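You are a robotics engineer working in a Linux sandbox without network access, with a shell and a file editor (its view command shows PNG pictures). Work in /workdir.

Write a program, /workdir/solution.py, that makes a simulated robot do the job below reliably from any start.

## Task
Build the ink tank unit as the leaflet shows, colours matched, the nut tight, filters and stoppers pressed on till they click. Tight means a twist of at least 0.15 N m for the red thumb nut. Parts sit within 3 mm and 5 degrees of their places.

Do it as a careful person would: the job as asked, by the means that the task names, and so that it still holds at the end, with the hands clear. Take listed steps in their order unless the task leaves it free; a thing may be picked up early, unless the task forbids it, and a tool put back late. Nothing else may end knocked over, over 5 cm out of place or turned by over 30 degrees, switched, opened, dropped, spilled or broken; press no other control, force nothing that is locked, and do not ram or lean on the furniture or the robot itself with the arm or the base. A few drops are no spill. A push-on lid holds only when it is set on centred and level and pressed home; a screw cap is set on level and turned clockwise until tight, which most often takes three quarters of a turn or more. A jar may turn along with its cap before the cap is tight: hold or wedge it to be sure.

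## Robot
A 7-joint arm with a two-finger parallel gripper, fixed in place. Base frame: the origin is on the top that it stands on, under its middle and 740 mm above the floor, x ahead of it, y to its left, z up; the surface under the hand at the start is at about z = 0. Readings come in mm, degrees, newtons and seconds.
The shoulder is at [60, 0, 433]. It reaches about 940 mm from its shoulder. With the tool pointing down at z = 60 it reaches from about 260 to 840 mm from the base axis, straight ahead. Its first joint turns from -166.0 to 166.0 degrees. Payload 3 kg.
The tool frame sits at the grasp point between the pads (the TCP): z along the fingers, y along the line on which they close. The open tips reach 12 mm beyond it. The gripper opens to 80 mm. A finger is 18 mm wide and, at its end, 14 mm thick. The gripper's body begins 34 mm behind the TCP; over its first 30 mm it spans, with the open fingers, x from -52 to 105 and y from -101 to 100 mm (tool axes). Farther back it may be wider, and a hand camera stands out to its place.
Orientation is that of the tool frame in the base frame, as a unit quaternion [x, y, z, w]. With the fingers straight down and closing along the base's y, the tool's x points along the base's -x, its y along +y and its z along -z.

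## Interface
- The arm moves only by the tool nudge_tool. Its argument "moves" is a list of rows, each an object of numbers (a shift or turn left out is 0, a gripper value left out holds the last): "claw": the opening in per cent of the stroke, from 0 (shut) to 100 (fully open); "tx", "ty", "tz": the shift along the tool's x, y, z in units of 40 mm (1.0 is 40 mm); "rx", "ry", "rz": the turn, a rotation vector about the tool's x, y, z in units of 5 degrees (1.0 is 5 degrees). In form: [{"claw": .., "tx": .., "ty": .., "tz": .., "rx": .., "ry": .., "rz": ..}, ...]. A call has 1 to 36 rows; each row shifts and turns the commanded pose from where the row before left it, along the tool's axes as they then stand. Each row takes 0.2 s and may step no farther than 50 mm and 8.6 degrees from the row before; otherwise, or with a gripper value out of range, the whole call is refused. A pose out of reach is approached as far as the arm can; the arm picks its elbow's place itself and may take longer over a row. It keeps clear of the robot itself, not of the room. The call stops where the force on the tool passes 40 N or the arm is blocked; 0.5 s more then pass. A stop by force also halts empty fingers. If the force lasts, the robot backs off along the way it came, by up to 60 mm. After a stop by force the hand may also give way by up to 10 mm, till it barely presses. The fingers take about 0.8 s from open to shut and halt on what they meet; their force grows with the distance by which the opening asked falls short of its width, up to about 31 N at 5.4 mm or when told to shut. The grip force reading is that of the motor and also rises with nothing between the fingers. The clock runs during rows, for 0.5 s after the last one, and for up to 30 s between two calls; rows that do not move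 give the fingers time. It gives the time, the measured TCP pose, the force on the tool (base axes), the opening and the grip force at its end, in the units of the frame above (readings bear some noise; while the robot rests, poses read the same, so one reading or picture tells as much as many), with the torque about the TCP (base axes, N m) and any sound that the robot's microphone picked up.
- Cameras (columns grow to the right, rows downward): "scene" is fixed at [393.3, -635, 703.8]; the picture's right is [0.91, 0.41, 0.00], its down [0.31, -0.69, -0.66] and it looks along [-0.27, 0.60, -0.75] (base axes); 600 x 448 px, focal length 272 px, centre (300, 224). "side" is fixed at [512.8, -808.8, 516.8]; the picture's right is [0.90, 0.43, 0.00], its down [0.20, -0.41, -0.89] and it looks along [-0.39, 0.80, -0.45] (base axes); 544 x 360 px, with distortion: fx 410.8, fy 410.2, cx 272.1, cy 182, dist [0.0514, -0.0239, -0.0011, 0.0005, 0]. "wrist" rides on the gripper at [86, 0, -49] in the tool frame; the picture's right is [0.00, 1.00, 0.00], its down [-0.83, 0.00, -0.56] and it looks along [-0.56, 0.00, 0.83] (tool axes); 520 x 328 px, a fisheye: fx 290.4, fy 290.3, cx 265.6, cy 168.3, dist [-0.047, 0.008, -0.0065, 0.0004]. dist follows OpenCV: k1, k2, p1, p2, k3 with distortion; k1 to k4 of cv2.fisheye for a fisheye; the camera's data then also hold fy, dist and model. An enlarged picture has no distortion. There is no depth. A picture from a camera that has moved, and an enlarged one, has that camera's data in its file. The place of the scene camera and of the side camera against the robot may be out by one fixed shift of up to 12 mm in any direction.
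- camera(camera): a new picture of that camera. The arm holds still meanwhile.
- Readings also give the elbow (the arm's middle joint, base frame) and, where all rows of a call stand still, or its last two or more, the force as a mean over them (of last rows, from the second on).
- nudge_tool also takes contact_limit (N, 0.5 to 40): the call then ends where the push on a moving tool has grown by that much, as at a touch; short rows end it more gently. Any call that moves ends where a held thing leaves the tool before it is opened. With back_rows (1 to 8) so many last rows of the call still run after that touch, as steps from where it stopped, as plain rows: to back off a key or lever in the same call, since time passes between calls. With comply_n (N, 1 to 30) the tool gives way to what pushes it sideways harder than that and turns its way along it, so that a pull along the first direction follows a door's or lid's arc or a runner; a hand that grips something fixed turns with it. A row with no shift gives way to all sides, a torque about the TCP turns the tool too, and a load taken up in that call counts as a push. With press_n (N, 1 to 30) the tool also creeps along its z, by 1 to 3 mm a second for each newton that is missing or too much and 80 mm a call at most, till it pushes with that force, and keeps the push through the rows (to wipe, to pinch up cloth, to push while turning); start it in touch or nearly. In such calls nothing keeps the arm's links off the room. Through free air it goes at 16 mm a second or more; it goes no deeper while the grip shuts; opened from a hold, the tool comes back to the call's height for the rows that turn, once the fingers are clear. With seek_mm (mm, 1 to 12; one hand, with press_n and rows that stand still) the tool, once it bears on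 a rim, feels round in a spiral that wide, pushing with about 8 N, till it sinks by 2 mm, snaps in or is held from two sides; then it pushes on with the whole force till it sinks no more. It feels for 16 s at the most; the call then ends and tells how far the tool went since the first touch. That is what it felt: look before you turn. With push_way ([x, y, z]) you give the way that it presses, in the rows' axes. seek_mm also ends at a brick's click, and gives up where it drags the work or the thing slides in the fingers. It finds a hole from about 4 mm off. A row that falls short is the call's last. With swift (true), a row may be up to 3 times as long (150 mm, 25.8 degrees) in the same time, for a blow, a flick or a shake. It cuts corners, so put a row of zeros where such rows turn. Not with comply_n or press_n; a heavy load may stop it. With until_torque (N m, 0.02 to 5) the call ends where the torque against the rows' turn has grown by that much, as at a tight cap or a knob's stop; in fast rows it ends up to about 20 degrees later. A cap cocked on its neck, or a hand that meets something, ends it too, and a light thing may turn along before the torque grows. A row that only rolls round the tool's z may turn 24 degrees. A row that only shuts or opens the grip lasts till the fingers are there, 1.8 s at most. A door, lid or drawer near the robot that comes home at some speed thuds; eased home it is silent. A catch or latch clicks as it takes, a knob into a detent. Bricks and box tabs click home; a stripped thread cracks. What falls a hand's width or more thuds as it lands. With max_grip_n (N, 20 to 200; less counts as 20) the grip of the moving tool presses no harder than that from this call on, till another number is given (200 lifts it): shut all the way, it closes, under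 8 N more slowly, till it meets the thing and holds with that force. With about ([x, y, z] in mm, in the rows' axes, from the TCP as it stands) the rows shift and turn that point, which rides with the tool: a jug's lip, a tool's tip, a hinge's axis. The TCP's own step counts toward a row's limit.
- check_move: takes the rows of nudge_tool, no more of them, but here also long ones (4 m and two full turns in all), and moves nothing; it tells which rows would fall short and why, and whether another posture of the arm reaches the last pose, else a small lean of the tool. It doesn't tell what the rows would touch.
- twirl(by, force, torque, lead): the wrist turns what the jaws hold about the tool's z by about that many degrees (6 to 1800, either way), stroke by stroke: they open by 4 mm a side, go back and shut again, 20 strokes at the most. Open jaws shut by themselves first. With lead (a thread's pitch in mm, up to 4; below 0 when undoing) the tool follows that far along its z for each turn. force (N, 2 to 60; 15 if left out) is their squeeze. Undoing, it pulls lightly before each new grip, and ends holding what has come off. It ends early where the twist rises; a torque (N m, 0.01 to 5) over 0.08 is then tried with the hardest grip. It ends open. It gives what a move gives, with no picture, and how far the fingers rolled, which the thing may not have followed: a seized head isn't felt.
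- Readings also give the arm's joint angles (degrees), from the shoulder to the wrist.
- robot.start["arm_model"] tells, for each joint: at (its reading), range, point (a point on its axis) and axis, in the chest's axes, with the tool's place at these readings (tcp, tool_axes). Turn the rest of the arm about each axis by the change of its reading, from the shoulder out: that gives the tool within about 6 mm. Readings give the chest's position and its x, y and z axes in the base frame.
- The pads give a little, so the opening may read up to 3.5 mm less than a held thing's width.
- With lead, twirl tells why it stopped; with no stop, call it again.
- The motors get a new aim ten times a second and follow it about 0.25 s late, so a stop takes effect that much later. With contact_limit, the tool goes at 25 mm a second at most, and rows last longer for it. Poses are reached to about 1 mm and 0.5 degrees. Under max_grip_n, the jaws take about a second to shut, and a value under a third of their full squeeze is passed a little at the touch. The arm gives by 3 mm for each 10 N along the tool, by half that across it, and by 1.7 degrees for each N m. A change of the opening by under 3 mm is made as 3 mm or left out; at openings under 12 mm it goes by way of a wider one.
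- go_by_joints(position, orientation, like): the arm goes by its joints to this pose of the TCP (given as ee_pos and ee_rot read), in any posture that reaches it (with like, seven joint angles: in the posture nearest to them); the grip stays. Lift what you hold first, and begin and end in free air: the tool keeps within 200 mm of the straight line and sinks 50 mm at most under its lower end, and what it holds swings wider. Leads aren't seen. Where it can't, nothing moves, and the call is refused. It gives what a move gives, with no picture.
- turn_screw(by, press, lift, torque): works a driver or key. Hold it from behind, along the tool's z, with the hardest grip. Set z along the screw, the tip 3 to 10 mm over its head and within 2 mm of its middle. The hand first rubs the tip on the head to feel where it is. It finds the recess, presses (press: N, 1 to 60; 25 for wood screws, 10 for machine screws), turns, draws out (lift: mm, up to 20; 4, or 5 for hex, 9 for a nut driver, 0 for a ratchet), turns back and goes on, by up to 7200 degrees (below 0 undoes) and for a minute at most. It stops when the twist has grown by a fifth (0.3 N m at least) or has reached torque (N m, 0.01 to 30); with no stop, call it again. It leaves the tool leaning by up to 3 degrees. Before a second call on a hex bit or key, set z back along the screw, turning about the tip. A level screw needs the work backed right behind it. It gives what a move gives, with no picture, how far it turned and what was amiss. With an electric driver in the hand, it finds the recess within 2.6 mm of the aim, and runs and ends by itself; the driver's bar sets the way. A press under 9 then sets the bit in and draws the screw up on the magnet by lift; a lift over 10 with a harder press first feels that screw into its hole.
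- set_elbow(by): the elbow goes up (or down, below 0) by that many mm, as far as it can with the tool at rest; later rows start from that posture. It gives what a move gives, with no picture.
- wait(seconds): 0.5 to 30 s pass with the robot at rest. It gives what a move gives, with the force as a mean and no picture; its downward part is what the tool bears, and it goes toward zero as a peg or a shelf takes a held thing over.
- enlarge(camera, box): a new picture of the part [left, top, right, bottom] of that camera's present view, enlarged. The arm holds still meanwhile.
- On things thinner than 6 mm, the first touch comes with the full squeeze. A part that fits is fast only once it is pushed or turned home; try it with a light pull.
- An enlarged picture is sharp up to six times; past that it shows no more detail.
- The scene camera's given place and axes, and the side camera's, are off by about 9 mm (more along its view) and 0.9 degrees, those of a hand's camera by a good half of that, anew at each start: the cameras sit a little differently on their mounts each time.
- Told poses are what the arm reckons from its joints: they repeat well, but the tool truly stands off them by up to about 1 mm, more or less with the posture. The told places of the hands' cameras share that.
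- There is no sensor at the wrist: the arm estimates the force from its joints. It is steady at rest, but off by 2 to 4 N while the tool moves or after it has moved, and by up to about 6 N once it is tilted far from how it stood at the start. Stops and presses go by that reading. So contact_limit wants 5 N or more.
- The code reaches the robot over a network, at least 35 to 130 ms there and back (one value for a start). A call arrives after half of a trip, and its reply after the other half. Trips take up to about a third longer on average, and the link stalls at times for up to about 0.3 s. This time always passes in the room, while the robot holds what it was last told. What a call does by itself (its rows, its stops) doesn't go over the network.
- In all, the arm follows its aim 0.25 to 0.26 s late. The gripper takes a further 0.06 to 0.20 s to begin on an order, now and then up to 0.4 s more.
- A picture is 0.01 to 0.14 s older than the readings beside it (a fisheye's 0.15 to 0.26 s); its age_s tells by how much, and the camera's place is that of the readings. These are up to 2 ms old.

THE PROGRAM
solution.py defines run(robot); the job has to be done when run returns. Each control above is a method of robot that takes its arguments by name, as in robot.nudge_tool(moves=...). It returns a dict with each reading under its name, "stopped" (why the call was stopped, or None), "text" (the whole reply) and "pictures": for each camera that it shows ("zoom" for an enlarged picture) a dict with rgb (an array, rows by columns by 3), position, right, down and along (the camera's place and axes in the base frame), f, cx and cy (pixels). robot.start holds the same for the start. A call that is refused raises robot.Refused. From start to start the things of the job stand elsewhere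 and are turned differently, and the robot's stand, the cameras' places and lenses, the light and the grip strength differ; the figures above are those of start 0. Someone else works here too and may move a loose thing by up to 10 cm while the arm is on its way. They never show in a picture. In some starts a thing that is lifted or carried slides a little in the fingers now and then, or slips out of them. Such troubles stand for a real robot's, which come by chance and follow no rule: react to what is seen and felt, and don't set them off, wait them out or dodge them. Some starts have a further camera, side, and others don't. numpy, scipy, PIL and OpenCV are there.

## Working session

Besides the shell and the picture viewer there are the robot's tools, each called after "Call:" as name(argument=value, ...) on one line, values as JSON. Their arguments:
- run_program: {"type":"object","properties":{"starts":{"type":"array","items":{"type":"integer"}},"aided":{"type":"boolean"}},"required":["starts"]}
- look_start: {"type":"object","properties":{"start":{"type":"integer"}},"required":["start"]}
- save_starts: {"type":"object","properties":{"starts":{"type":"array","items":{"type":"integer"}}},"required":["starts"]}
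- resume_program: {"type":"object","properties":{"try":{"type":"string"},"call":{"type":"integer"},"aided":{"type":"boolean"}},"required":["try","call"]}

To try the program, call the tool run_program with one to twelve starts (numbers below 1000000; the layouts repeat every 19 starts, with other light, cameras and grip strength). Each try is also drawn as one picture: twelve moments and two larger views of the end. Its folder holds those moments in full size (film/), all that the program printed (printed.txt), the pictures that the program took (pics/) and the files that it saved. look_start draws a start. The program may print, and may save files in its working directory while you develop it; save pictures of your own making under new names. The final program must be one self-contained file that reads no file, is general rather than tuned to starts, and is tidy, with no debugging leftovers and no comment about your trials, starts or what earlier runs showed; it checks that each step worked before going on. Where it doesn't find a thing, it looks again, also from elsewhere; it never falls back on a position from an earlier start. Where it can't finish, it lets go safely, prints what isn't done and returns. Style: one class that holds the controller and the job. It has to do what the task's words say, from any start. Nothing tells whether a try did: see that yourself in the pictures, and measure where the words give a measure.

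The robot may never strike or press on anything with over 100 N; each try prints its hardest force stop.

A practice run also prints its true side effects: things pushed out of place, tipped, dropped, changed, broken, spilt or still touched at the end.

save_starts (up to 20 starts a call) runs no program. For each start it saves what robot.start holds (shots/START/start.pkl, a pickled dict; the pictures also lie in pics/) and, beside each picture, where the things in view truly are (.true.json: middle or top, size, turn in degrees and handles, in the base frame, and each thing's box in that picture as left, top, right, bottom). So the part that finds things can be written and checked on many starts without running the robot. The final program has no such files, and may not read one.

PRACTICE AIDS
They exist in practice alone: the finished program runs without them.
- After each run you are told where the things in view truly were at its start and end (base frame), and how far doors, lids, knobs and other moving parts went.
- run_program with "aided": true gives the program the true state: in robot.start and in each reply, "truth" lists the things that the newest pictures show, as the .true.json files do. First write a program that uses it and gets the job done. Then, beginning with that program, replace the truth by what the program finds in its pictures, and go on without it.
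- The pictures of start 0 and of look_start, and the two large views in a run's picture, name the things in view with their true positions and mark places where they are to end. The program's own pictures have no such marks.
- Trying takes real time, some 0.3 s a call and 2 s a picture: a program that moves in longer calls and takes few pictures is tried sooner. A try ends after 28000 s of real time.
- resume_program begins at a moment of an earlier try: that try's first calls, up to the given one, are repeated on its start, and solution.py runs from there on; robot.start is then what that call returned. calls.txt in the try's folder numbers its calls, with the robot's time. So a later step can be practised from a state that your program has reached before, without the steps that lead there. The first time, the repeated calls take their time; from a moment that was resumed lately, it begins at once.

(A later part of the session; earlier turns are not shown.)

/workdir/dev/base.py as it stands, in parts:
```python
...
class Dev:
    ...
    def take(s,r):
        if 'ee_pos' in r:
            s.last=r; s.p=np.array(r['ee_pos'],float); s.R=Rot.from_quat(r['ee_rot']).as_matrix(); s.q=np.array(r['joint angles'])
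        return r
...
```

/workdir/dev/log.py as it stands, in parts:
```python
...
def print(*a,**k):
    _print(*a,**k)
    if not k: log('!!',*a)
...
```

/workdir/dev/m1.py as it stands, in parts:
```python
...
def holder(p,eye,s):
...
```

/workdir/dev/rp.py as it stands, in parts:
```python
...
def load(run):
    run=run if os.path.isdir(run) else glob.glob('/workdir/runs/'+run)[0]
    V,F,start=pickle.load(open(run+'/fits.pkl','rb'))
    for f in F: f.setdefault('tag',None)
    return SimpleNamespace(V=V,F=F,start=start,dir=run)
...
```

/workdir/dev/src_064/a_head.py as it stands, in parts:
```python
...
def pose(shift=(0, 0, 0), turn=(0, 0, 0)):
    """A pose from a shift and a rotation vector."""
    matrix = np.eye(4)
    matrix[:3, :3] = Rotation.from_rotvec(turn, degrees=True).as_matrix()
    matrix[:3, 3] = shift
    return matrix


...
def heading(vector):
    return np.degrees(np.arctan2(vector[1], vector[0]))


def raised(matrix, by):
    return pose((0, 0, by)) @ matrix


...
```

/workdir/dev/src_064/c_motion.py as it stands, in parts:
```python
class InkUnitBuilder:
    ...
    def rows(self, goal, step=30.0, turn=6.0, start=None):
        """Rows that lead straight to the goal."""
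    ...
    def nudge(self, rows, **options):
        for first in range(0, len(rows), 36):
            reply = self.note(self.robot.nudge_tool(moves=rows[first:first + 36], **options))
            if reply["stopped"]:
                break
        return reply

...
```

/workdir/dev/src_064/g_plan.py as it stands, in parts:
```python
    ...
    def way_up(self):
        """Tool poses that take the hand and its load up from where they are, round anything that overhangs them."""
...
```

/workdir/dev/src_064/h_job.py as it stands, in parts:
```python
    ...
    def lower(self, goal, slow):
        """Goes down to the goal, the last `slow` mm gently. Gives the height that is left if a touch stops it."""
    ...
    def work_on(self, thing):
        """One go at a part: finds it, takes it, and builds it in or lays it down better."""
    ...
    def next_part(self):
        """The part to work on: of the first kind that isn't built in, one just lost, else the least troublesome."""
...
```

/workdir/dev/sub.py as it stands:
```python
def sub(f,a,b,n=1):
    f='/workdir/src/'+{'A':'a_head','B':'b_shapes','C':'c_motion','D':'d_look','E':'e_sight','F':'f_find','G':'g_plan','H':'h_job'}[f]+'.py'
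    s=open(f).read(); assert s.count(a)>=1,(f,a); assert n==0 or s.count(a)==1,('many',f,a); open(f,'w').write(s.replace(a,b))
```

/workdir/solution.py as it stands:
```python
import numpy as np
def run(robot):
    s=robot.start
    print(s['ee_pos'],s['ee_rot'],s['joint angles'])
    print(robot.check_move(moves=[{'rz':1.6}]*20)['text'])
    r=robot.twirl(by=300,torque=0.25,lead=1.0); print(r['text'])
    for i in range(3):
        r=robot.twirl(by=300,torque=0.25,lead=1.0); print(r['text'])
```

```bash
cd /workdir; grep -B32 -A14 "!! Trouble with the black filter: stopped" runs/064_start147/log.txt | grep -v "examine .* tray" | cut -c1-250; echo ======; grep -n "fittings tray" runs/064_start150/log.txt | awk '$7>0.3' | head -20 | cut -c1-140; grep -h "SLIDE\|shifts" runs/064_start150/log.txt; python3 - <<'E'
import sys; sys.path.insert(0,'/workdir/dev')
from rp import *
R=load('064_start150')
last=None
for i,f in enumerate(R.F):
    t=f['state']['things']['fittings tray']
    if t.pose is not None:
        s=(round(heading(t.pose[:3,0])),)
        if s!=last: print(i,s,t.pose[:2,3]); last=s
E
```

```text
  take261 cost 10.9 w 17 tool z [-0.21, 0.58, -0.79] at [ 579.8 -205.8   22. ] part in hand [ 8.2  0.  15.5] 0.3s
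  fit262 close_on black filter share 0.73 ev 3.0 moved [ 0.1  0.9 -0. ] [-0.  -0.   0.2] 
   #539 nudge_tool {'contact_limit': 7.0} [ 579.9 -205.2   22.1] F [1.  1.5 3.1] gap 25.3   
  lower left 0.0
   #540 nudge_tool {} [ 579.9 -205.1   22.1] F [0.9 1.6 3. ] gap 15.6   
  fit263 check_grip black filter share 0.90 ev 5.5 moved [-1.4 -1.1  0.4] [-1.3  1.7 -0. ] 
  fit264 sight_unit holder share 0.62 ev 3.2 moved [-0.3 -0.4 -0.5] [-0.  -0.  -0.6] 
  fit265 sight_unit holder share 0.62 ev 3.2 moved [-0.3 -0.4 -0.6] [-0.  -0.  -0.5] 
  fit266 sight_unit black tank share 0.84 ev 3.6 moved [-0.   0.  -0.1] [-0.1 -0.  -0.1] 
   #555 nudge_tool {'contact_limit': 7.0} [507.9 -99.  106.9] F [3.5 1.9 1.8] gap 15.6   
  lower left 0.0
   #556 nudge_tool {'contact_limit': 7.0} [507.8 -99.2 102.3] F [2.7 1.4 2. ] gap 15.6  stopped in row 7: the force on the tool changed by as much as was asked 
  lower left 2.3
   #557 nudge_tool {'press_n': 28.0, 'seek_mm': 3} [507.5 -98.  100.6] F [2.2 2.  3.4] gap 15.6  the tool went since the first touch: [-0.4, 1.3, -1.2] | stopped in row 10: it sank and bears again, or is held from two sides 
  set_on done
   #560 nudge_tool {} [506.8 -98.4 134.6] F [ 2.3  1.9 -0.7] gap 0.0   
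  fit267 sight_unit holder share 0.56 ev 3.7 moved [-0.2  1.3 -0.8] [0.  0.1 0.8] 
  fit268 sight_unit holder share 0.56 ev 3.7 moved [-0.2  1.3 -0.8] [0.  0.1 0.8] 
  fit269 sight_unit black tank share 0.72 ev 3.8 moved [-0.2 -0.1 -0. ] [-0.2  0.1 -0.3] 
  fit270 height_on_seat black filter share 0.86 ev 4.6 moved [ 0.2 -0.1  1.4] [-0.3  0.6 -0. ] 
  fit271 height_on_seat black filter share 0.86 ev 4.6 moved [ 0.2 -0.1  1.4] [-0.3  0.6 -0. ] 
  fit272 height_on_seat black filter share 0.87 ev 4.7 moved [ 0.2 -0.2 -1.5] [-0.3  0.6 -0. ] 
  fit273 height_on_seat black filter share 0.87 ev 4.7 moved [ 0.2 -0.2 -1.5] [-0.3  0.6 -0. ] 
  fit274 height_on_seat black filter share 0.33 ev -0.7 moved [ 0.1 -0.2 -0.8] [-1.6  2.6 -0. ] 
  fit275 height_on_seat black filter share 0.87 ev 4.8 moved [ 0.2 -0.2 -4.5] [-0.3  0.6 -0. ] 
  fit276 height_on_seat black filter share 0.38 ev -0.2 moved [ 0.1 -0.2  0.2] [-4.6  3.8 -0. ] 
  fit277 height_on_seat black filter share 0.26 ev -1.6 moved [0.2 0.1 3.3] [ 4.4 -7.5  0. ] 
  height 1.5307384912956667
   #569 nudge_tool {'contact_limit': 7.0} [ 501.9 -102.2  123.7] F [-0.7  1.1  2.1] gap 0.0  stopped in row 15: the force on the tool changed by as much as was asked 
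  lower left 6.1
   #570 nudge_tool {'press_n': 30.0} [ 502.6 -102.6  122. ] F [-8.   2.8 31.9] gap 0.0  heard: snap 'snap'
   #571 nudge_tool {} [ 502.1 -102.1  122.5] F [-0.2  1.4  1.3] gap 0.0 [-10.  24.  -2. 144.   3.  12. -45.] stops so far: 1, the hardest at 40 N | stopped in row 2: the force on the tool passed its limit at 40 N (the readings are from after the stop
!! Trouble with the black filter: stopped in row 2: the force on the tool passed its limit at 40 N (the readings are from after the stop).
  RECOVER
== black filter call 574 t 1128 cpu 204
  sight278 examine holder ['0.57/6.1', '0.55/5.7', '0.14/-8.0'] [434.7 -58.7  15.2] axis [ 0. -0.  1.]  17.6s
  fit279 examine holder share 0.53 ev 4.9 moved [ 0.  -0.4 -0. ] [ 0.   0.  -0.1] 
   #581 nudge_tool {} [505.4 -82.9 209.7] F [-1.   1.4  1.3] gap 0.0  stops so far: 1, the hardest at 40 N 
  fit282 sight_unit holder share 0.60 ev 4.6 moved [-0.5  0.1 -0.3] [-0.   0.   0.3] 
  fit283 sight_unit holder share 0.60 ev 4.6 moved [-0.5  0.1 -0.3] [-0.   0.   0.3] 
  fit284 sight_unit black tank share 0.74 ev 4.0 moved [ 0.   0.  -0.1] [-0.1  0.1 -0.2] 
  fit285 height_on_seat black filter share 0.87 ev 4.6 moved [ 0.2 -0.2 -0.2] [-0.4  0.6 -0. ] 
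  fit286 height_on_seat black filter share 0.87 ev 4.6 moved [ 0.2 -0.2 -0.2] [-0.4  0.6 -0. ] 
  fit287 height_on_seat black filter share 0.86 ev 4.6 moved [ 0.2 -0.2 -3.1] [-0.4  0.6 -0. ] 
  fit288 height_on_seat black filter share 0.86 ev 4.6 moved [ 0.2 -0.2 -3.1] [-0.4  0.6 -0. ] 
======
9:  fit7 survey fittings tray share 0.75 ev 13.7 moved [ 1.7  1.5 -0.1] [-0.   0.   0.1] 
10:  fit8 survey fittings tray share 0.71 ev 12.3 moved [ 1.7  1.5 -0.1] [-0.   0.   0.1] 
13:  fit11 survey fittings tray share 0.75 ev 14.2 moved [-1.8  1.3 -0.1] [-0. -0.  2.] 
14:  fit12 survey fittings tray share 0.86 ev 18.9 moved [-1.9  1.1 -0.2] [-0. -0.  2.] 
41:  fit39 examine fittings tray share 0.78 ev 3.9 moved [-0.7 -0.8 -0. ] [ 0. -0. -0.] 
45:  fit43 examine fittings tray share 0.87 ev 4.0 moved [0.4 0.1 0. ] [-0.  0. -0.] 
58:  fit56 examine fittings tray share 0.82 ev 5.6 moved [ 0.3  0.2 -0. ] [ 0. -0. -0.] 
306:  fit223 examine fittings tray share 0.84 ev 2.7 moved [-0.2 -0.   0. ] [ 0.  -0.  -0.1] 
363:  fit252 examine fittings tray share 0.91 ev 5.1 moved [ 0. -0.  0.] [-0.   0.   0.1] 
431:  fit286 examine fittings tray share 0.80 ev 4.5 moved [ 0.5  0.  -0. ] [-0.  0. -0.] 
463:  fit303 examine fittings tray share 0.85 ev 4.7 moved [-0.4 -0.1  0. ] [-0. -0. -0.] 
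552:  fit354 examine fittings tray share 0.85 ev 6.0 moved [ 0.3 -0.1 -0. ] [-0. -0.  0.] 
592:  fit374 examine fittings tray share 0.92 ev 3.7 moved [-0.1  0.5 -0. ] [-0.   0.   0.1] 
15 (-78,) [ 306.2 -239.3]
```

```bash
cd /workdir; python3 - <<'E'
import sys; sys.path.insert(0,'dev')
from sub import sub
sub('C','''    def line(self, goal, step=30.0):
        """Goes straight to the goal. A second move makes up for what the arm had given under a push."""
        for _ in range(2):
            if self.nudge(self.rows(goal, step))["stopped"]:
                break
            if np.linalg.norm(self.tool[:3, 3] - goal[:3, 3]) < 4:
                return
        raise RuntimeError("the arm was held up")
''','''    def reaches(self, goal, step):
        """Goes straight to the goal if it can. A second move makes up for what the arm had given under a push."""
        for _ in range(2):
            if self.nudge(self.rows(goal, step))["stopped"]:
                raise RuntimeError("the arm was held up")
            if np.linalg.norm(self.tool[:3, 3] - goal[:3, 3]) < 4:
                return True
        self.refused.append(self.joints)
        return False

    def line(self, goal, step=30.0):
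        if not self.reaches(goal, step):
            raise RuntimeError("the arm doesn't reach there")
''')
sub('H','''        for station in self.way_up():
            self.line(station, 10.0)
''','''        """Goes up as far as the arm can in this posture."""
        for station in self.way_up():
            if not self.reaches(station, 10.0):
                break
''')
sub('H','''and not reply["stopped"]:
            raise RuntimeError("the arm doesn't reach down there")''','''and not reply["stopped"]:
            self.refused.append(self.joints)
            raise RuntimeError("the arm doesn't reach down there")''')
sub('H','''        """Slides the unit or a tray as far along a way as one grasp allows. Tells whether there was such a grasp."""''',
'''        """Slides the unit or a tray as far along a way as one grasp allows. Tells whether there was such a grasp.

        Pulled by the stud or the nut the unit would tip, so it is then held just off the table.
        """''')
sub('H','''                self.nudge(self.rows(change @ self.tool, 4.0), contact_limit=SLIDE)
''','''                lift = 6.0 * (take.tool[2, 3] > POST_TOP)
                self.line(raised(self.tool, lift), 2.0)
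                self.nudge(self.rows(change @ self.tool, 4.0), contact_limit=SLIDE)
                self.lower(raised(self.tool, -lift), lift)
''')
E
grep -n "fit7[0-3] " runs/064_start146/log.txt | cut -c1-100
cat > dev/x7.py <<'E'
def experiment(b):
    b.held=None; t=b.things['cyan tank']; t.doubt=2.0; b.holder.doubt=0.5
    for _ in range(3):
        t=b.next_part(); t.tries+=1; b.work_on(t)
E
python3 dev/mkx.py 064_start146 73 dev/x7.py
```

```text
79:  fit70 examine holder share 0.76 ev 10.9 moved [-0.1 -0.   0. ] [ 0. -0.  0.] 
80:  fit71 examine fittings tray share 0.81 ev 7.4 moved [ 0.3  1.  -0. ] [0. 0. 0.] 
81:  fit72 examine tank tray share 0.93 ev 6.9 moved [-0.2 -0.7  0. ] [-0.  -0.   0.1] 
86:  fit73 close_on holder share 0.85 ev 9.7 moved [-0.9 -0.4 -0. ] [ 0.   0.  -0.1] 
```

Call:
resume_program(try="064_start146", call=149)

```text
start 146: the program ran to its end; ended at 505 s after 145 calls; force stops 0; side effects: none; picture: runs/066_start146/film.png
truly, at the start (base frame, mm): ink tank holder middle [266.0, 50.0, 53.0], turned -90.0 degrees; cyan ink tank middle [107.0, 308.0, 42.0], turned -20.0 degrees; magenta ink tank middle [370.0, 99.0, 42.0], turned 15.0 degrees; yellow ink tank middle [240.0, 306.0, 48.0], turned 158.0 degrees; black ink tank middle [443.0, -1.0, 42.0], turned 141.0 degrees; clamp bar middle [286.0, 360.0, 19.0], turned 0.0 degrees; cyan stopper middle [188.0, -341.0, 14.0], turned -86.0 degrees; cyan air filter middle [325.0, -188.0, 14.0], turned 149.0 degrees; magenta stopper middle [244.0, -187.0, 14.0], turned -35.0 degrees; magenta air filter middle [400.0, -182.0, 14.0], turned -90.0 degrees; yellow stopper middle [61.0, -235.0, 8.0], turned -109.0 degrees; yellow air filter middle [358.0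, 37.0, 9.0], turned 39.0 degrees; black stopper middle [164.0, -171.0, 14.0], turned -147.0 degrees; black air filter middle [349.0, -237.0, 14.0], turned -69.0 degrees; red thumb nut middle [389.0, -259.0, 14.0], turned 126.0 degrees; ink fittings tray middle [306.0, -240.0, 8.0], turned -90.0 degrees
truly, at the end (base frame, mm): ink tank holder middle [282.0, 49.0, 53.0], turned -90.0 degrees; cyan ink tank middle [290.0, 415.0, 48.0], turned -100.0 degrees; magenta ink tank middle [282.0, 80.0, 52.0], turned -90.0 degrees; yellow ink tank middle [281.0, 16.0, 52.0], turned -89.0 degrees; black ink tank middle [282.0, -29.0, 52.0], turned -90.0 degrees; clamp bar middle [286.0, 360.0, 19.0], turned 0.0 degrees; cyan stopper middle [188.0, -341.0, 14.0], turned -86.0 degrees; cyan air filter middle [325.0, -188.0, 14.0], turned 149.0 degrees; magenta stopper middle [244.0, -187.0, 14.0], turned -35.0 degrees; magenta air filter middle [400.0, -182.0, 14.0], turned -90.0 degrees; yellow stopper middle [61.0, -235.0, 8.0], turned -109.0 degrees; yellow air filter middle [358.0, 37.0, 9.0], turned 39.0 degrees; black stopper middle [164.0, -171.0, 14.0], turned -147.0 degrees; black air filter middle [349.0, -237.0, 14.0], turned -69.0 degrees; red thumb nut middle [389.0, -259.0, 14.0], turned 126.0 degrees; ink fittings tray middle [306.0, -240.0, 8.0], turned -90.0 degrees
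```

```bash
cd /workdir && ls && cat mk.sh && wc -l src/* && diff -r src dev/src_064
```

```text
__pycache__
dev
mk.sh
pics
runs
shots
solution.py
src
start0
truth.py
#!/bin/bash
cd /workdir; cat src/[a-y]_*.py "$@" > solution.py; python3 -m py_compile solution.py
   214 src/a_head.py
   252 src/b_shapes.py
   335 src/c_motion.py
    49 src/d_look.py
   283 src/e_sight.py
   178 src/f_find.py
   325 src/g_plan.py
   409 src/h_job.py
  2045 total
diff -r src/c_motion.py dev/src_064/c_motion.py
231,232c231,232
<     def reaches(self, goal, step):
<         """Goes straight to the goal if it can. A second move makes up for what the arm had given under a push."""
---
>     def line(self, goal, step=30.0):
>         """Goes straight to the goal. A second move makes up for what the arm had given under a push."""
235c235
<                 raise RuntimeError("the arm was held up")
---
>                 break
237,243c237,238
<                 return True
<         self.refused.append(self.joints)
<         return False
< 
<     def line(self, goal, step=30.0):
<         if not self.reaches(goal, step):
<             raise RuntimeError("the arm doesn't reach there")
---
>                 return
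>         raise RuntimeError("the arm was held up")
diff -r src/h_job.py dev/src_064/h_job.py
11d10
<             self.refused.append(self.joints)
31d29
<         """Goes up as far as the arm can in this posture."""
33,34c31
<             if not self.reaches(station, 10.0):
<                 break
---
>             self.line(station, 10.0)
113,116c110
<         """Slides the unit or a tray as far along a way as one grasp allows. Tells whether there was such a grasp.
< 
<         Pulled by the stud or the nut the unit would tip, so it is then held just off the table.
<         """
---
>         """Slides the unit or a tray as far along a way as one grasp allows. Tells whether there was such a grasp."""
132,133d125
<                 lift = 6.0 * (take.tool[2, 3] > POST_TOP)
<                 self.line(raised(self.tool, lift), 2.0)
135d126
<                 self.lower(raised(self.tool, -lift), lift)
```

```bash
cd /workdir && cat src/a_head* src/c_motion*
```

```text
"""Builds the ink tank unit: tanks, clamp bar, thumb nut, air filters, stoppers.

Lengths are in mm, angles in degrees, poses are 4 x 4 matrices in the base frame.
"""
from contextlib import suppress
from functools import lru_cache
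from itertools import chain, compress, islice, product
from types import SimpleNamespace

import cv2
import numpy as np
from scipy.spatial import ConvexHull
from scipy.spatial.transform import Rotation

COLOURS = ("cyan", "magenta", "yellow", "black")
HUES = {"magenta": -4.0, "red": 38.0, "wood": 66.0, "lit wood": 66.0, "yellow": 85.0, "cyan": 217.0}

# The unit, in the holder's frame: x along the row of bays, y to the back, z up from the table.
BAY_X = dict(zip(COLOURS, (-77.8, -32.0, 32.0, 77.8)))
BAY_HALF, BAY_WALL, BAY_FLOOR, BAY_RIM = (20.5, 25.6), (2.5, 2.9), 10.0, 33.5
POST_TOP, STUD_TOP, THREAD_PITCH = 80.5, 105.0, 1.0
TANK_HALF, TANK_HEIGHT, TANK_ROUND, PORT_HEIGHT = (20.0, 25.0), 75.0, 2.0, 8.0
PORT_Y = {"stopper": -16.0, "filter": 16.0}
BAR_HALF, BAR_HOLE = (100.0, 6.5, 5.0), 3.7
LEAFLET_WIDTH, LEAFLET_RUN, LEAFLET_TOP, LEAFLET_DEPTH = 420.0, 135.0, 265.0, 193.0
TABLE, CUPBOARD = 0.3, 760.0

# The trays: the tanks' tray has two rests for the bar, the fittings' rack has rings and pegs (radius, top, y).
TRAY_HALF, TRAY_RIM, TRAY_FLOOR, RIM_TOP, WOOD_TOP = (144.8, 154.8), 4.6, 6.3, 10.3, 14.3
BAR_RESTS, REST_HALF = ((-20.0, 40.0), (-20.0, -80.0)), (18.0, 5.0)
RACK_ROWS, RACK_X = ((10.0, WOOD_TOP, -100.0), (2.5, 12.3, -35.0)), (-90.0, -30.0, 30.0, 90.0)

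# Turned parts, from their lower end up: radius, foot, top, chamfer at the foot and at the top.
TURNED = {
    "stopper": ((4.7, 0.0, 6.5, 1.2, 0.0), (8.0, 6.5, 19.5, 0.3, 1.5)),
    "filter": ((6.2, 0.0, 9.0, 0.5, 0.0), (8.5, 9.0, 19.0, 1.0, 1.0), (2.8, 19.0, 25.0, 0.0, 0.3)),
    "nut": ((12.3, 0.0, 15.0, 0.6, 0.6),),
}
MIDDLE = {"stopper": 11.0, "filter": 13.0, "nut": 7.5, "tank": 37.5, "holder": 15.0,
          "bar": 0.0, "leaflet": 0.0, "fingers": 0.0, "tray": 10.0, "rack": 10.0}

# For the search in pictures: its steps for each kind of thing, and the points that it goes by if not the middle.
GRAIN = {"stopper": 2.0, "filter": 2.0, "nut": 2.5, "bar": 3.0, "holder": 3.0, "tank": 4.0,
         "leaflet": 10.0, "fingers": 1.5, "tray": 3.0, "rack": 3.0}
YAW_STEP = {"bar": 3, "leaflet": 3, "holder": 4, "tank": 15}
ANCHOR = {"holder": (BAY_X["magenta"], -36.0, 9.8), "leaflet": (0.0, 0.0, 0.0)}

# For a close look at each kind of thing: the camera's distance and the picture's span.
CLOSE_UP = {"stopper": (210, 90), "filter": (210, 90), "nut": (210, 90), "tank": (250, 170), "bar": (270, 270),
            "holder": (300, 290)}
# The share of an outline that must show for a thing to count as seen.
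SEEN = 0.5
# How a thing may rest: as it was laid out, also fallen over, or leaning steeply on something.
LAID_OUT, FALLEN, LEANING = range(3)

# For each kind of part: the heights along it at which the pads may take it, how far above its seat
# it first meets the unit, and the height above its seat from which it is sighted in.
GRIP_AT = {"stopper": (13, 15, 17, 19), "filter": (14, 16, 18, 20), "nut": (11.3,), "tank": (66, 71), "bar": (1,)}
ENTRY = {"stopper": 6.5, "filter": 8.0, "nut": 10.0, "tank": 23.5, "bar": 20.0}
HOVER = {"stopper": 35.0, "filter": 35.0, "nut": 40.0, "tank": 100.0, "bar": 55.0}

# Where the whole unit is taken to slide it: the bays' cross walls, else the stud or the nut (width, heights).
WALL_X, STUD_HANDLE, NUT_HANDLE = (54.9, 99.5), (6.0, (97, 105, 109)), (26.0, (106, 109))
# How far a tray may be slid from its place to make room for the hand.
TRAY_PLAY = 38.0

# Pushes in newtons, and the nut's twist in newton metres.
TOUCH, SLIDE, DRAG, TIGHT = 7.0, 25.0, 5.0, 0.25
PRESS = {"stopper": 28.0, "filter": 28.0, "nut": 6.0, "tank": 12.0, "bar": 10.0}

# How many goes a part gets (one that ends in a slip counts a fifth), and how many may fail in a row.
MOST_TRIES, MOST_TROUBLES = 12, 25

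# The hand, in the tool's frame.
PAD_Z, PAD_HALF, FINGER_TIP, CAMERA_SLANT = 3.3, (8.7, 8.0), 11.8, 34.0
PITCHES = (-26, -14, 0, 14, 28, 38, 44, 48, 52)
SLACK, RELEASE, APPROACH, SIGHT_GAP = 8.0, 4.0, 40.0, 40.0


def pose(shift=(0, 0, 0), turn=(0, 0, 0)):
    """A pose from a shift and a rotation vector."""
    matrix = np.eye(4)
    matrix[:3, :3] = Rotation.from_rotvec(turn, degrees=True).as_matrix()
    matrix[:3, 3] = shift
    return matrix


def turn_of(matrix):
    """The rotation vector of a pose or of a stack of poses."""
    return Rotation.from_matrix(matrix[..., :3, :3]).as_rotvec(degrees=True)


def carry(matrix, points):
    """Points given in a pose's frame, in the frame that the pose is given in."""
    return np.asarray(points, float) @ matrix[:3, :3].T + matrix[:3, 3]


def unit(vector):
    vector = np.asarray(vector, float)
    return vector / (np.linalg.norm(vector, axis=-1, keepdims=True) + 1e-12)


def heading(vector):
    return np.degrees(np.arctan2(vector[1], vector[0]))


def raised(matrix, by):
    return pose((0, 0, by)) @ matrix


def backed(tool, by):
    return tool @ pose((0, 0, -by))


def lean_of(grip):
    """How far from straight down the tool points when the part that it holds stands upright."""
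    return np.degrees(np.arccos(np.clip(-grip[2, 2], -1, 1)))


def swung(matrix, start, end, about):
    """The pose turned about a point by the least turn that takes one direction to another."""
    axis = np.cross(start, end)
    angle = np.degrees(np.arctan2(np.linalg.norm(axis), np.dot(start, end)))
    return pose(about, angle * unit(axis)) @ pose(-np.asarray(about)) @ matrix


def spun(matrix, step):
    """The pose turned about its own z by all multiples of the step."""
    return np.array([matrix @ pose(turn=(0, 0, angle)) for angle in range(0, 360, step)])


def hand_pose(place, yaw, pitch=0.0, roll=0.0):
    """The tool pointing down, its camera trailing the heading yaw; pitch raises the camera, roll tips it aside."""
    return pose(place, (0, 0, yaw)) @ pose(turn=(roll, 0, 0)) @ pose(turn=(0, 180 + pitch, 0))


def last_of(clear):
    """The number of the last step before the first one that isn't clear."""
    return np.argmin(np.append(clear, False)) - 1


def on_tray(frame, point, margin=0.0):
    return np.all(np.abs(carry(np.linalg.inv(frame), point)[:2]) < np.add(TRAY_HALF, margin))


def turns(axis, angles):
    """Rotation matrices about one axis, for an array of angles."""
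    skew, angles = np.cross(np.eye(3), axis), np.radians(angles)[..., None, None]
    return np.eye(3) + np.sin(angles) * skew + (1 - np.cos(angles)) * (skew @ skew)


def turned(matrices, vectors):
    return (matrices @ np.asarray(vectors)[..., None])[..., 0]


def angle_about(axis, start, end):
    """The turn about the axis that takes start towards end."""
    return np.degrees(np.arctan2(np.cross(start, end) @ axis, np.sum(start * end, -1) - (start @ axis) * (end @ axis)))


def two_angles(outer, inner, start, end, branch):
    """The turns about two square axes that take start to end (nan: none); branch is 1 or -1."""
    a, b = (end @ outer)[..., None], (start @ inner)[..., None]
    left = np.sum(start * start, -1, keepdims=True) - a * a - b * b
    c = branch * np.sqrt(np.where(left < -0.01, np.nan, np.abs(left)))
    between = a * outer + b * inner + c * np.cross(outer, inner)
    return angle_about(outer, between, end), angle_about(inner, start, between)


def box(low, high, frame=None, pad=0.0):
    """A box as its middle's pose and its half sizes."""
    low, high = np.array(low, float), np.array(high, float)
    middle = pose((low + high) / 2)
    return (middle if frame is None else frame @ middle), np.abs(high - low) / 2 + pad


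def drum(radius, foot, top, frame, pad=0.0, sides=8):
    """Boxes that together make a prism round a cylinder."""
    x, y = (radius + pad) * np.array((1, np.tan(np.pi / sides)))
    return [box((-x, -y, foot - pad), (x, y, top + pad), frame @ pose(turn=(0, 0, 360 * side / sides)))
            for side in range(sides // 2)]


def corners(boxes):
    signs = np.array([(x, y, z) for x in (-1, 1) for y in (-1, 1) for z in (-1, 1)])
    return np.vstack([carry(frame, signs * half) for frame, half in boxes])


def box_gaps(frames, halves, others, most=40.0):
    """Least gap, up to `most`, between each of N sets of moving boxes and the other boxes."""
    gaps = np.full(len(frames), most)
    if not others or not len(frames):
        return gaps
    if len(frames) > 32:
        return np.concatenate([box_gaps(part, halves, others, most) for part in np.array_split(frames, 2)])
    fixed, sizes = np.array([b[0] for b in others]), np.array([b[1] for b in others])
    spans = np.einsum("naij,aj->nai", np.abs(frames[..., :3, :3]), halves) + most
    extents = np.einsum("bij,bj->bi", np.abs(fixed[:, :3, :3]), sizes)
    middles = frames[..., :3, 3]
    near = np.all((fixed[:, :3, 3] - extents < (middles + spans).max(axis=(0, 1)))
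                  & (fixed[:, :3, 3] + extents > (middles - spans).min(axis=(0, 1))), axis=1)
    fixed, sizes, extents = fixed[near], sizes[near], extents[near]
    offset = middles[:, :, None] - fixed[:, :3, 3]
    n, a, b = np.nonzero(np.all(np.abs(offset) < spans[:, :, None] + extents, axis=3))
    offset = np.einsum("pji,pj->pi", fixed[b, :3, :3], offset[n, a, b])
    own = np.einsum("pji,pjk->pki", fixed[b, :3, :3], frames[n, a, :3, :3])
    square = np.broadcast_to(np.eye(3), own.shape)
    crossed = np.cross(square[:, :, None], own[:, None]).reshape(-1, 9, 3)
    axes = unit(np.concatenate([square, own, crossed], axis=1))
    apart = (np.abs(axes @ offset[..., None]) - np.abs(axes) @ sizes[b][..., None]
             - np.abs(axes @ own.transpose(0, 2, 1)) @ halves[a][..., None])[..., 0]
    apart[np.linalg.norm(axes, axis=2) < 0.5] = -np.inf
    np.minimum.at(gaps, n, apart.max(axis=1, initial=-np.inf))
    return gaps

class InkUnitBuilder:
    """The controller (kinematics, planning, moves, sight) and the job."""

    def __init__(self, robot):
        self.robot = robot
        self.mishaps = (RuntimeError, ValueError, cv2.error, robot.Refused)
        names = [("holder", "holder", "magenta"), ("leaflet", "leaflet", None),
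                 ("fittings tray", "rack", "wood"), ("tank tray", "tray", "wood")]
        names += [(f"{colour} tank", "tank", colour) for colour in COLOURS] + [("thumb nut", "nut", "red")]
        names += [(f"{colour} {kind}", kind, colour) for kind in ("filter", "stopper") for colour in COLOURS]
        self.things = {name: SimpleNamespace(name=name, kind=kind, colour=colour, pose=None, home=None, grip=None,
                                             width=None, doubt=5.0, tries=0, failed=[], begun=False, seated=False)
                       for name, kind, colour in names + [("clamp bar", "bar", None)]}
        self.holder, self.leaflet = self.things["holder"], self.things["leaflet"]
        self.trays = [thing for thing in self.things.values() if thing.colour == "wood"]
        self.held, self.clicked, self.known_ground, self.refused = None, False, None, []
        self.note(robot.start)
        self.lens = robot.start["pictures"]["wrist"]
        self.camera = np.linalg.inv(self.tool) @ eye_of(self.lens)
        self.mount = np.zeros(6)
        model = robot.start["arm_model"]
        chest = np.array(robot.start["chest position"], float)
        self.zero, self.limits = np.array(model["at"]), np.array(model["range"])
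        self.pivots, self.axes = np.array(model["point"]) + chest, unit(model["axis"])
        self.zero_tool = pose(np.array(model["tcp"]) + chest)
        self.zero_tool[:3, :3] = Rotation.from_matrix(np.array(model["tool_axes"]).T).as_matrix()

    def note(self, reply):
        """Keeps the readings of a reply. A hard knock or a loss ends whatever was being done."""
        self.tool = pose(reply["ee_pos"])
        self.tool[:3, :3] = Rotation.from_quat(reply["ee_rot"]).as_matrix()
        self.joints = np.array(reply["joint angles"], float)
        self.gap = reply["finger_gap"]
        self.listen(str(reply.get("heard")))
        if "passed its limit" in str(reply.get("stopped")):
            self.holder.doubt = 5.0
        if any(words in str(reply.get("stopped")) for words in ("passed its limit", "left the tool")):
            raise RuntimeError(reply["stopped"].split(";")[0])
        return reply

    def listen(self, sounds):
        """A snap is a part that clicks home. A pop is one that comes loose again, which may be any near the hand."""
        if "snap" in sounds or "pop" in sounds:
            self.clicked = sounds.rfind("snap") > sounds.rfind("pop")
        for part in self.riders(self.holder) * ("pop" in sounds):
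            if part.kind in PORT_Y and np.linalg.norm(self.middle(part) - self.tool[:3, 3]) < 70:
                part.seated = False

    # ------------------------------------------------------------------ kinematics

    def forward(self, joints):
        """Tool poses, joint pivots and joint axes for rows of joint angles."""
        moved = np.tile(np.eye(4), (len(joints), 1, 1))
        pivots, axes = [], []
        for angles, pivot, axis in zip((joints - self.zero).T, self.pivots, self.axes):
            pivots.append(moved[:, :3, :3] @ pivot + moved[:, :3, 3])
            axes.append(moved[:, :3, :3] @ axis)
            step = np.tile(np.eye(4), (len(joints), 1, 1))
            step[:, :3, :3] = turns(axis, angles)
            step[:, :3, 3] = pivot - step[:, :3, :3] @ pivot
            moved = moved @ step
        return moved @ self.zero_tool, np.stack(pivots, 1), np.stack(axes, 1)

    def follow(self, goals, seeds):
        """Joint angles near the seeds for tool poses, and which of the poses they reach."""
        goals = np.array(goals)
        joints = np.array(np.broadcast_to(seeds, (len(goals), 7)), float)
        for _ in range(25):
            tools, pivots, axes = self.forward(joints)
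            miss = np.hstack([(goals[:, :3, 3] - tools[:, :3, 3]) / 250,
                              np.radians(turn_of(goals @ np.linalg.inv(tools)))])
            if np.abs(miss).max() < 1e-4:
                break
            jacobian = np.concatenate([np.cross(axes, tools[:, None, :3, 3] - pivots) / 250, axes], 2)
            normal = jacobian.transpose(0, 2, 1) @ jacobian + 2e-4 * np.eye(6)
            step = np.degrees(jacobian @ np.linalg.solve(normal, miss[..., None]))[..., 0]
            joints += step / np.maximum(1, np.abs(step).max(axis=1, keepdims=True) / 15)
            joints = np.clip(joints, self.limits[:, 0] + 1, self.limits[:, 1] - 1)
        return joints, np.linalg.norm(miss, axis=1) < 0.003

    def solutions(self, goals):
        """For each tool pose a row of postures that reach it, spread over the last joint's range, with costs."""
        shoulder, elbow, wrist, flange = self.pivots[[1, 3, 5, 6]]
        axes, moved = self.axes, (np.array(goals) @ np.linalg.inv(self.zero_tool))[:, None]
        roll = np.arange(self.limits[6, 0] + 8, self.limits[6, 1] - 7, 6.0) - self.zero[6]
        turn = moved[..., :3, :3] @ turns(axes[6], -roll)
        reach = turned(moved[..., :3, :3], flange) + moved[..., :3, 3] + turned(turn, wrist - flange) - shoulder
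        fore, upper = wrist - elbow, shoulder - elbow
        cosine = ((fore @ fore + upper @ upper - np.sum(reach * reach, -1))
                  / (2 * np.linalg.norm(fore) * np.linalg.norm(upper)))
        folded = angle_about(axes[3], fore, upper)
        bend = folded - np.sign(folded) * np.degrees(np.arccos(np.where(np.abs(cosine) < 0.99, cosine, np.nan)))
        found = []
        for wrist_branch in (1, -1):
            twist, tilt = two_angles(axes[4], axes[5], -turned(np.swapaxes(turn, -1, -2), reach),
                                     turned(turns(axes[3], -bend), upper) - fore, wrist_branch)
            rest = turn @ turns(axes[5], -tilt) @ turns(axes[4], -twist) @ turns(axes[3], -bend)
            for shoulder_branch in (1, -1):
                pan, lean = two_angles(axes[0], axes[1], axes[2], turned(rest, axes[2]), shoulder_branch)
                across = turned(turns(axes[1], -lean) @ turns(axes[0], -pan) @ rest, axes[1])
                swivel = angle_about(axes[2], axes[1], across)
                found.append(np.stack([pan, lean, swivel, bend, twist, tilt, roll + 0 * pan], -1))
        middle = self.limits.mean(axis=1)
        joints = (np.concatenate(found, 1) + self.zero - middle + 180) % 360 - 180 + middle
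        room, aside = self.room(joints), np.abs(joints[..., 1] * np.sin(np.radians(joints[..., 2])))
        costs = (np.sum(12 / np.maximum(room, 1), -1) + (joints[..., 2] / 45) ** 2 + (joints[..., 4] / 90) ** 2
                 + (aside / 25) ** 2 + np.maximum(-joints[..., 1] - 20, 0) / 5
                 + np.maximum(np.abs(joints[..., 4]) - 90, 0) / 10)
        allowed = (room.min(axis=-1) > 3.5) & (np.abs(joints[..., 2]) < 85) & (joints[..., 1] > -35) & (aside < 45)
        return joints, np.where(allowed, costs, np.inf)

    def room(self, joints):
        """How far joints are from their limits."""
        return np.minimum(joints - self.limits[:, 0], self.limits[:, 1] - joints)

    def postures(self, tools, boxes, starts=None):
        """The best posture at each tool pose, or at its start, from which the arm can come to it, and its cost."""
        low, costs = self.solutions(tools)
        high, high_costs = (low, costs) if starts is None else self.solutions(starts)
        costs = np.maximum(costs, high_costs) + np.nan_to_num(np.abs(high - low).max(axis=-1), nan=np.inf) ** 2 / 900
        for joints in self.refused:
            costs += 10 * (np.abs(high - joints)[..., :6].max(axis=-1) < 12)
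        row, some = np.nonzero(costs < np.minimum(costs.min(axis=1, keepdims=True) + 2.5, 1e3))
        gaps = np.minimum(self.arm_clearance(low[row, some], boxes), self.arm_clearance(high[row, some], boxes))
        total = np.full(costs.shape, np.inf)
        total[row, some] = np.where(gaps > 0, costs[row, some] + 10 / np.maximum(gaps, 1), np.inf)
        return high[np.arange(len(high)), total.argmin(axis=1)], total.min(axis=1)

    # ------------------------------------------------------------------ clearance

    @staticmethod
    def solids(kind, frame, pad=0.0):
        """The boxes that a thing of this kind fills; with the leaflet go the wall behind it and the cupboard above."""
        if kind in TURNED:
            return [b for radius, foot, top, _, _ in TURNED[kind] for b in drum(radius, foot, top, frame, pad)]
        if kind == "bar":
            return [box(-np.array(BAR_HALF), BAR_HALF, frame, pad)]
        if kind == "tank":
            (x, y), top = TANK_HALF, TANK_HEIGHT + PORT_HEIGHT
            return [box((-x, -y, 0), (x, y, TANK_HEIGHT), frame, pad),
                    box((-3, PORT_Y["filter"] - 3, TANK_HEIGHT), (3, PORT_Y["filter"] + 3, top), frame, pad),
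                    *drum(7.5, TANK_HEIGHT, top, frame @ pose((0, PORT_Y["stopper"], 0)), pad)]
        if kind in ("tray", "rack"):
            blocks, cylinders = woodwork(kind)
            return [box(*block, frame, pad) for block in blocks] + [
                b for x, y, radius, top in cylinders for b in drum(radius, 0, top, frame @ pose((x, y, 0)), pad)]
        if kind == "holder":
            return [box((-115, -45, 0), (115, 45, BAY_FLOOR), frame, pad),
                    box((-101, -28.5, 0), (101, 28.5, BAY_RIM), frame, pad),
                    box((-5, -5, 0), (5, 5, POST_TOP), frame, pad), box((-3, -3, 0), (3, 3, STUD_TOP), frame, pad)]
        slope = np.degrees(np.arctan2(LEAFLET_TOP, LEAFLET_RUN))
        half, length = LEAFLET_WIDTH / 2, np.hypot(LEAFLET_RUN, LEAFLET_TOP)
        return [box((-half, 0, -110), (half, length, 0), frame @ pose(turn=(slope, 0, 0)), pad + 6),
                box((-2000, LEAFLET_DEPTH - 20, -100), (2000, 1000, 2000), frame),
                box((-2000, LEAFLET_DEPTH - 400, CUPBOARD), (2000, 1000, 2000), frame)]

    def obstacles(self, *ignored):
        """The boxes of the robot's stand and of all things but the ignored and the held one."""
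        column = pose(self.pivots[0] * (1, 1, 0))
        boxes = [box((-211, -141, 63), (146, 216, 101)), box((-100, -95, 100), (100, 95, 125)),
                 box((-220, 120, 100), (-120, 220, 1500)), *drum(125, 0, 62, pose()),
                 *drum(80, 100, 180, column, sides=20), *drum(94, 180, 490, column)]
        for thing in self.things.values():
            if thing.pose is not None and thing is not self.held and all(thing is not i for i in ignored):
                boxes += self.solids(thing.kind, thing.pose, thing.doubt)
        return boxes

    def floors(self):
        """The boxes of the table and of the trays' floors."""
        return [box((-3000, -3000, -500), (3000, 3000, 0))] + [
            box((*np.negative(TRAY_HALF), -9), (*TRAY_HALF, TRAY_FLOOR - TABLE), tray.pose)
            for tray in self.trays if tray.pose is not None]

    def floor_at(self, point):
        return TRAY_FLOOR if any(tray.pose is not None and on_tray(tray.pose, point) for tray in self.trays) else TABLE

    @staticmethod
    def hand_boxes(opening, closed=None):
        """The hand's boxes, with a margin on all but the fingers, which may sweep to `closed`."""
        inner, outer = (opening if closed is None else closed) / 2, opening / 2
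        boxes = [box((-19, -101, -60), (19, 101, -34), pad=2), box((-26, -101, -80), (26, 101, -48), pad=2),
                 box((-32, -104, -140), (32, 104, -66), pad=3), box((-52, -18, -76), (-20, 18, -42), pad=2),
                 box((-17, -16, -26), (17, 16, 1), pose((86, 0, -49), (0, -34, 0)), 4),
                 box((20, -8, -100), (90, 8, -66), pad=3), box((-48, -48, -262), (48, 48, -100), pad=6)]
        for side in (1, -1):
            boxes += [box((-8.7, side * inner, -6), (8.7, side * (outer + 14.2), FINGER_TIP)),
                      box((-9.5, side * (inner + 6), -14), (9.5, side * (outer + 19), -6)),
                      box((-10.5, side * (inner + 6), -34), (10.5, side * (outer + 26), -14))]
        return boxes

    def clearance(self, tools, boxes, opening, closed=None, load=(), most=25.0):
        """Least gap between the boxes and the hand with its load, for each tool pose."""
        parts = self.hand_boxes(opening, closed) + list(load)
        frames = np.reshape(tools, (-1, 1, 4, 4)) @ np.array([part[0] for part in parts])
        return box_gaps(frames, np.array([part[1] for part in parts]), boxes, most)

    def arm_clearance(self, joints, boxes):
        """Least gap between the boxes and the forearm, which bulges to one side at the wrist, for each posture."""
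        _, pivots, axes = self.forward(joints)
        frames = np.tile(np.eye(4), (len(joints), 1, 1, 1))
        frames[:, 0, :3, :3] = np.stack([np.cross(axes[:, 5], axes[:, 4]), axes[:, 5], axes[:, 4]], 2)
        frames[:, 0, :3, 3] = pivots[:, 5] + 38 * axes[:, 5] - 75 * axes[:, 4]
        return box_gaps(frames, np.array([(52.0, 94.0, 126.0)]), boxes + self.floors(), 25.0)

    def load(self):
        """The held thing's boxes in the tool's frame."""
        return self.solids(self.held.kind, self.held.grip, 1.0) if self.held else []

    # ------------------------------------------------------------------ moves

    def rows(self, goal, step=30.0, turn=6.0, start=None):
        """Rows that lead straight to the goal."""
        change = np.linalg.inv(self.tool if start is None else start) @ goal
        shift, twist = change[:3, 3], turn_of(change)
        count = int(np.ceil(max(np.linalg.norm(shift) / step, np.linalg.norm(twist) / turn, 1e-6)))
        rows = []
        for done in range(count):
            local = pose(turn=twist * done / count)[:3, :3].T @ shift
            values = np.concatenate([local / 40, twist / 5]) / count
            rows.append(dict(zip(("tx", "ty", "tz", "rx", "ry", "rz"), values.tolist())))
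        return rows

    def nudge(self, rows, **options):
        for first in range(0, len(rows), 36):
            reply = self.note(self.robot.nudge_tool(moves=rows[first:first + 36], **options))
            if reply["stopped"]:
                break
        return reply

    def reaches(self, goal, step):
        """Goes straight to the goal if it can. A second move makes up for what the arm had given under a push."""
        for _ in range(2):
            if self.nudge(self.rows(goal, step))["stopped"]:
                raise RuntimeError("the arm was held up")
            if np.linalg.norm(self.tool[:3, 3] - goal[:3, 3]) < 4:
                return True
        self.refused.append(self.joints)
        return False

    def line(self, goal, step=30.0):
        if not self.reaches(goal, step):
            raise RuntimeError("the arm doesn't reach there")

    def rest(self):
        self.note(self.robot.wait(seconds=0.5))

    def set_opening(self, opening):
        self.nudge([{"claw": float(np.clip(opening / 0.8, 0, 100))}])
        if self.held is None and self.gap > opening + 5:
            self.nudge([{"claw": min((self.gap + SLACK) / 0.8, 100)}])
            raise RuntimeError("something is between the fingers")

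    def go(self, joints):
        if not self.travel(joints):
            self.refused.append(joints)
            raise RuntimeError("I find no clear way for the arm")

    def path_gaps(self, stations, boxes):
        """Gaps along straight joint moves through the stations."""
        path = []
        for first, second in zip(stations, stations[1:]):
            ends = self.forward(np.array([first, second]))[0][:, :3, 3]
            count = 3 + int(np.abs(second - first).max() / 6 + np.linalg.norm(ends[1] - ends[0]) / 20)
            path.append(np.linspace(first, second, count))
        path = np.vstack(path)
        return np.minimum(self.clearance(self.forward(path)[0], boxes, self.gap, load=self.load()),
                          self.arm_clearance(path, boxes))

    def route(self, joints):
        """Stations of a clear way by the joints from here to there, or None.

        It tries ways over the top first; if none of them is clear, it bends the best one about.
        """
        boxes = self.obstacles() + self.floors()
        ends = np.array([self.joints, joints])
        tools = self.forward(ends)[0]
        ways = [[]]
        for out, height in product((0, 90), (150, 200, 260, 330, 400)):
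            lifts = [pose((*out * unit(tool[:2, 3] - self.pivots[0, :2]), max(0.0, height - tool[2, 3]))) @ tool
                     for tool in tools]
            above, reached = self.follow(lifts, ends)
            for side in np.flatnonzero(~reached):
                lifts[side][:2, 3] = self.pivots[0, :2] + 450 * unit(lifts[side][:2, 3] - self.pivots[0, :2])
                above[side] = self.follow([lifts[side]], ends[side])[0][0]
            above = np.where(np.abs(above - ends)[:, :3].max(axis=1, keepdims=True) < 70, above, ends)
            between = np.array([0, -10, 0, 145, 0, 45, 0]) + above * (1, 0, 0, 0, 0, 0, 1)
            between[:, 0] += above[:, 2]
            ways += [[above[0]], [above[1]], list(above), [above[0], between.mean(axis=0), above[1]],
                     [above[0], *between, above[1]]]
        best, best_gap, chance = None, -np.inf, np.random.default_rng(len(self.refused))

        def bent():
            for _ in range(200):
                if best_gap < 1:
                    way = np.array(best[1:-1] or [ends.mean(axis=0)])
                    way[chance.integers(len(way))] += chance.normal(0, 8, 7)
                    yield np.clip(way, self.limits[:, 0] + 2, self.limits[:, 1] - 2)

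        for way in chain(ways, bent()):
            stations = [ends[0], *way, ends[1]]
            gaps = self.path_gaps(stations, boxes)
            count = np.arange(len(gaps))
            wanted = np.minimum(np.minimum(gaps[0] - 1 + 2 * count, gaps[-1] - 1 + 2 * count[::-1]), 25)
            if np.all(gaps >= wanted):
                return stations
            least = np.min(gaps - np.minimum(wanted, min(gaps[0], gaps[-1], 9) - 1.5))
            if least > best_gap:
                best, best_gap = stations, least
        return best if best_gap > 0 else None

    def hop(self, joints, halvings=3):
        """One straight move by the joints, made in halves if it is refused. Tells whether it got there."""
        goal = self.forward(joints[None])[0][0]
        try:
            reply = self.note(self.robot.go_by_joints(
                position=goal[:3, 3].tolist(), like=joints.tolist(),
                orientation=Rotation.from_matrix(goal[:3, :3]).as_quat().tolist()))
        except self.robot.Refused:
            return halvings > 0 and all(self.hop(end, halvings - 1) for end in ((self.joints + joints) / 2, joints))
        if reply["stopped"]:
            raise RuntimeError("the arm was held up")
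        return True

    def travel(self, joints):
        """Goes by the joints to a posture, round all known things. Tells whether it got there."""
        stations = self.route(joints)
        if stations is None:
            return False
        strides = (50, 50, 50, 50, 50, 50, 100 if self.held else 400)
        for first, second in zip(stations, stations[1:]):
            hops = int(np.ceil(np.max((np.abs(second - first) - 0.5) / strides)))
            if not all(self.hop(end) for end in np.linspace(first, second, hops + 1)[1:]):
                return False
        return True
```

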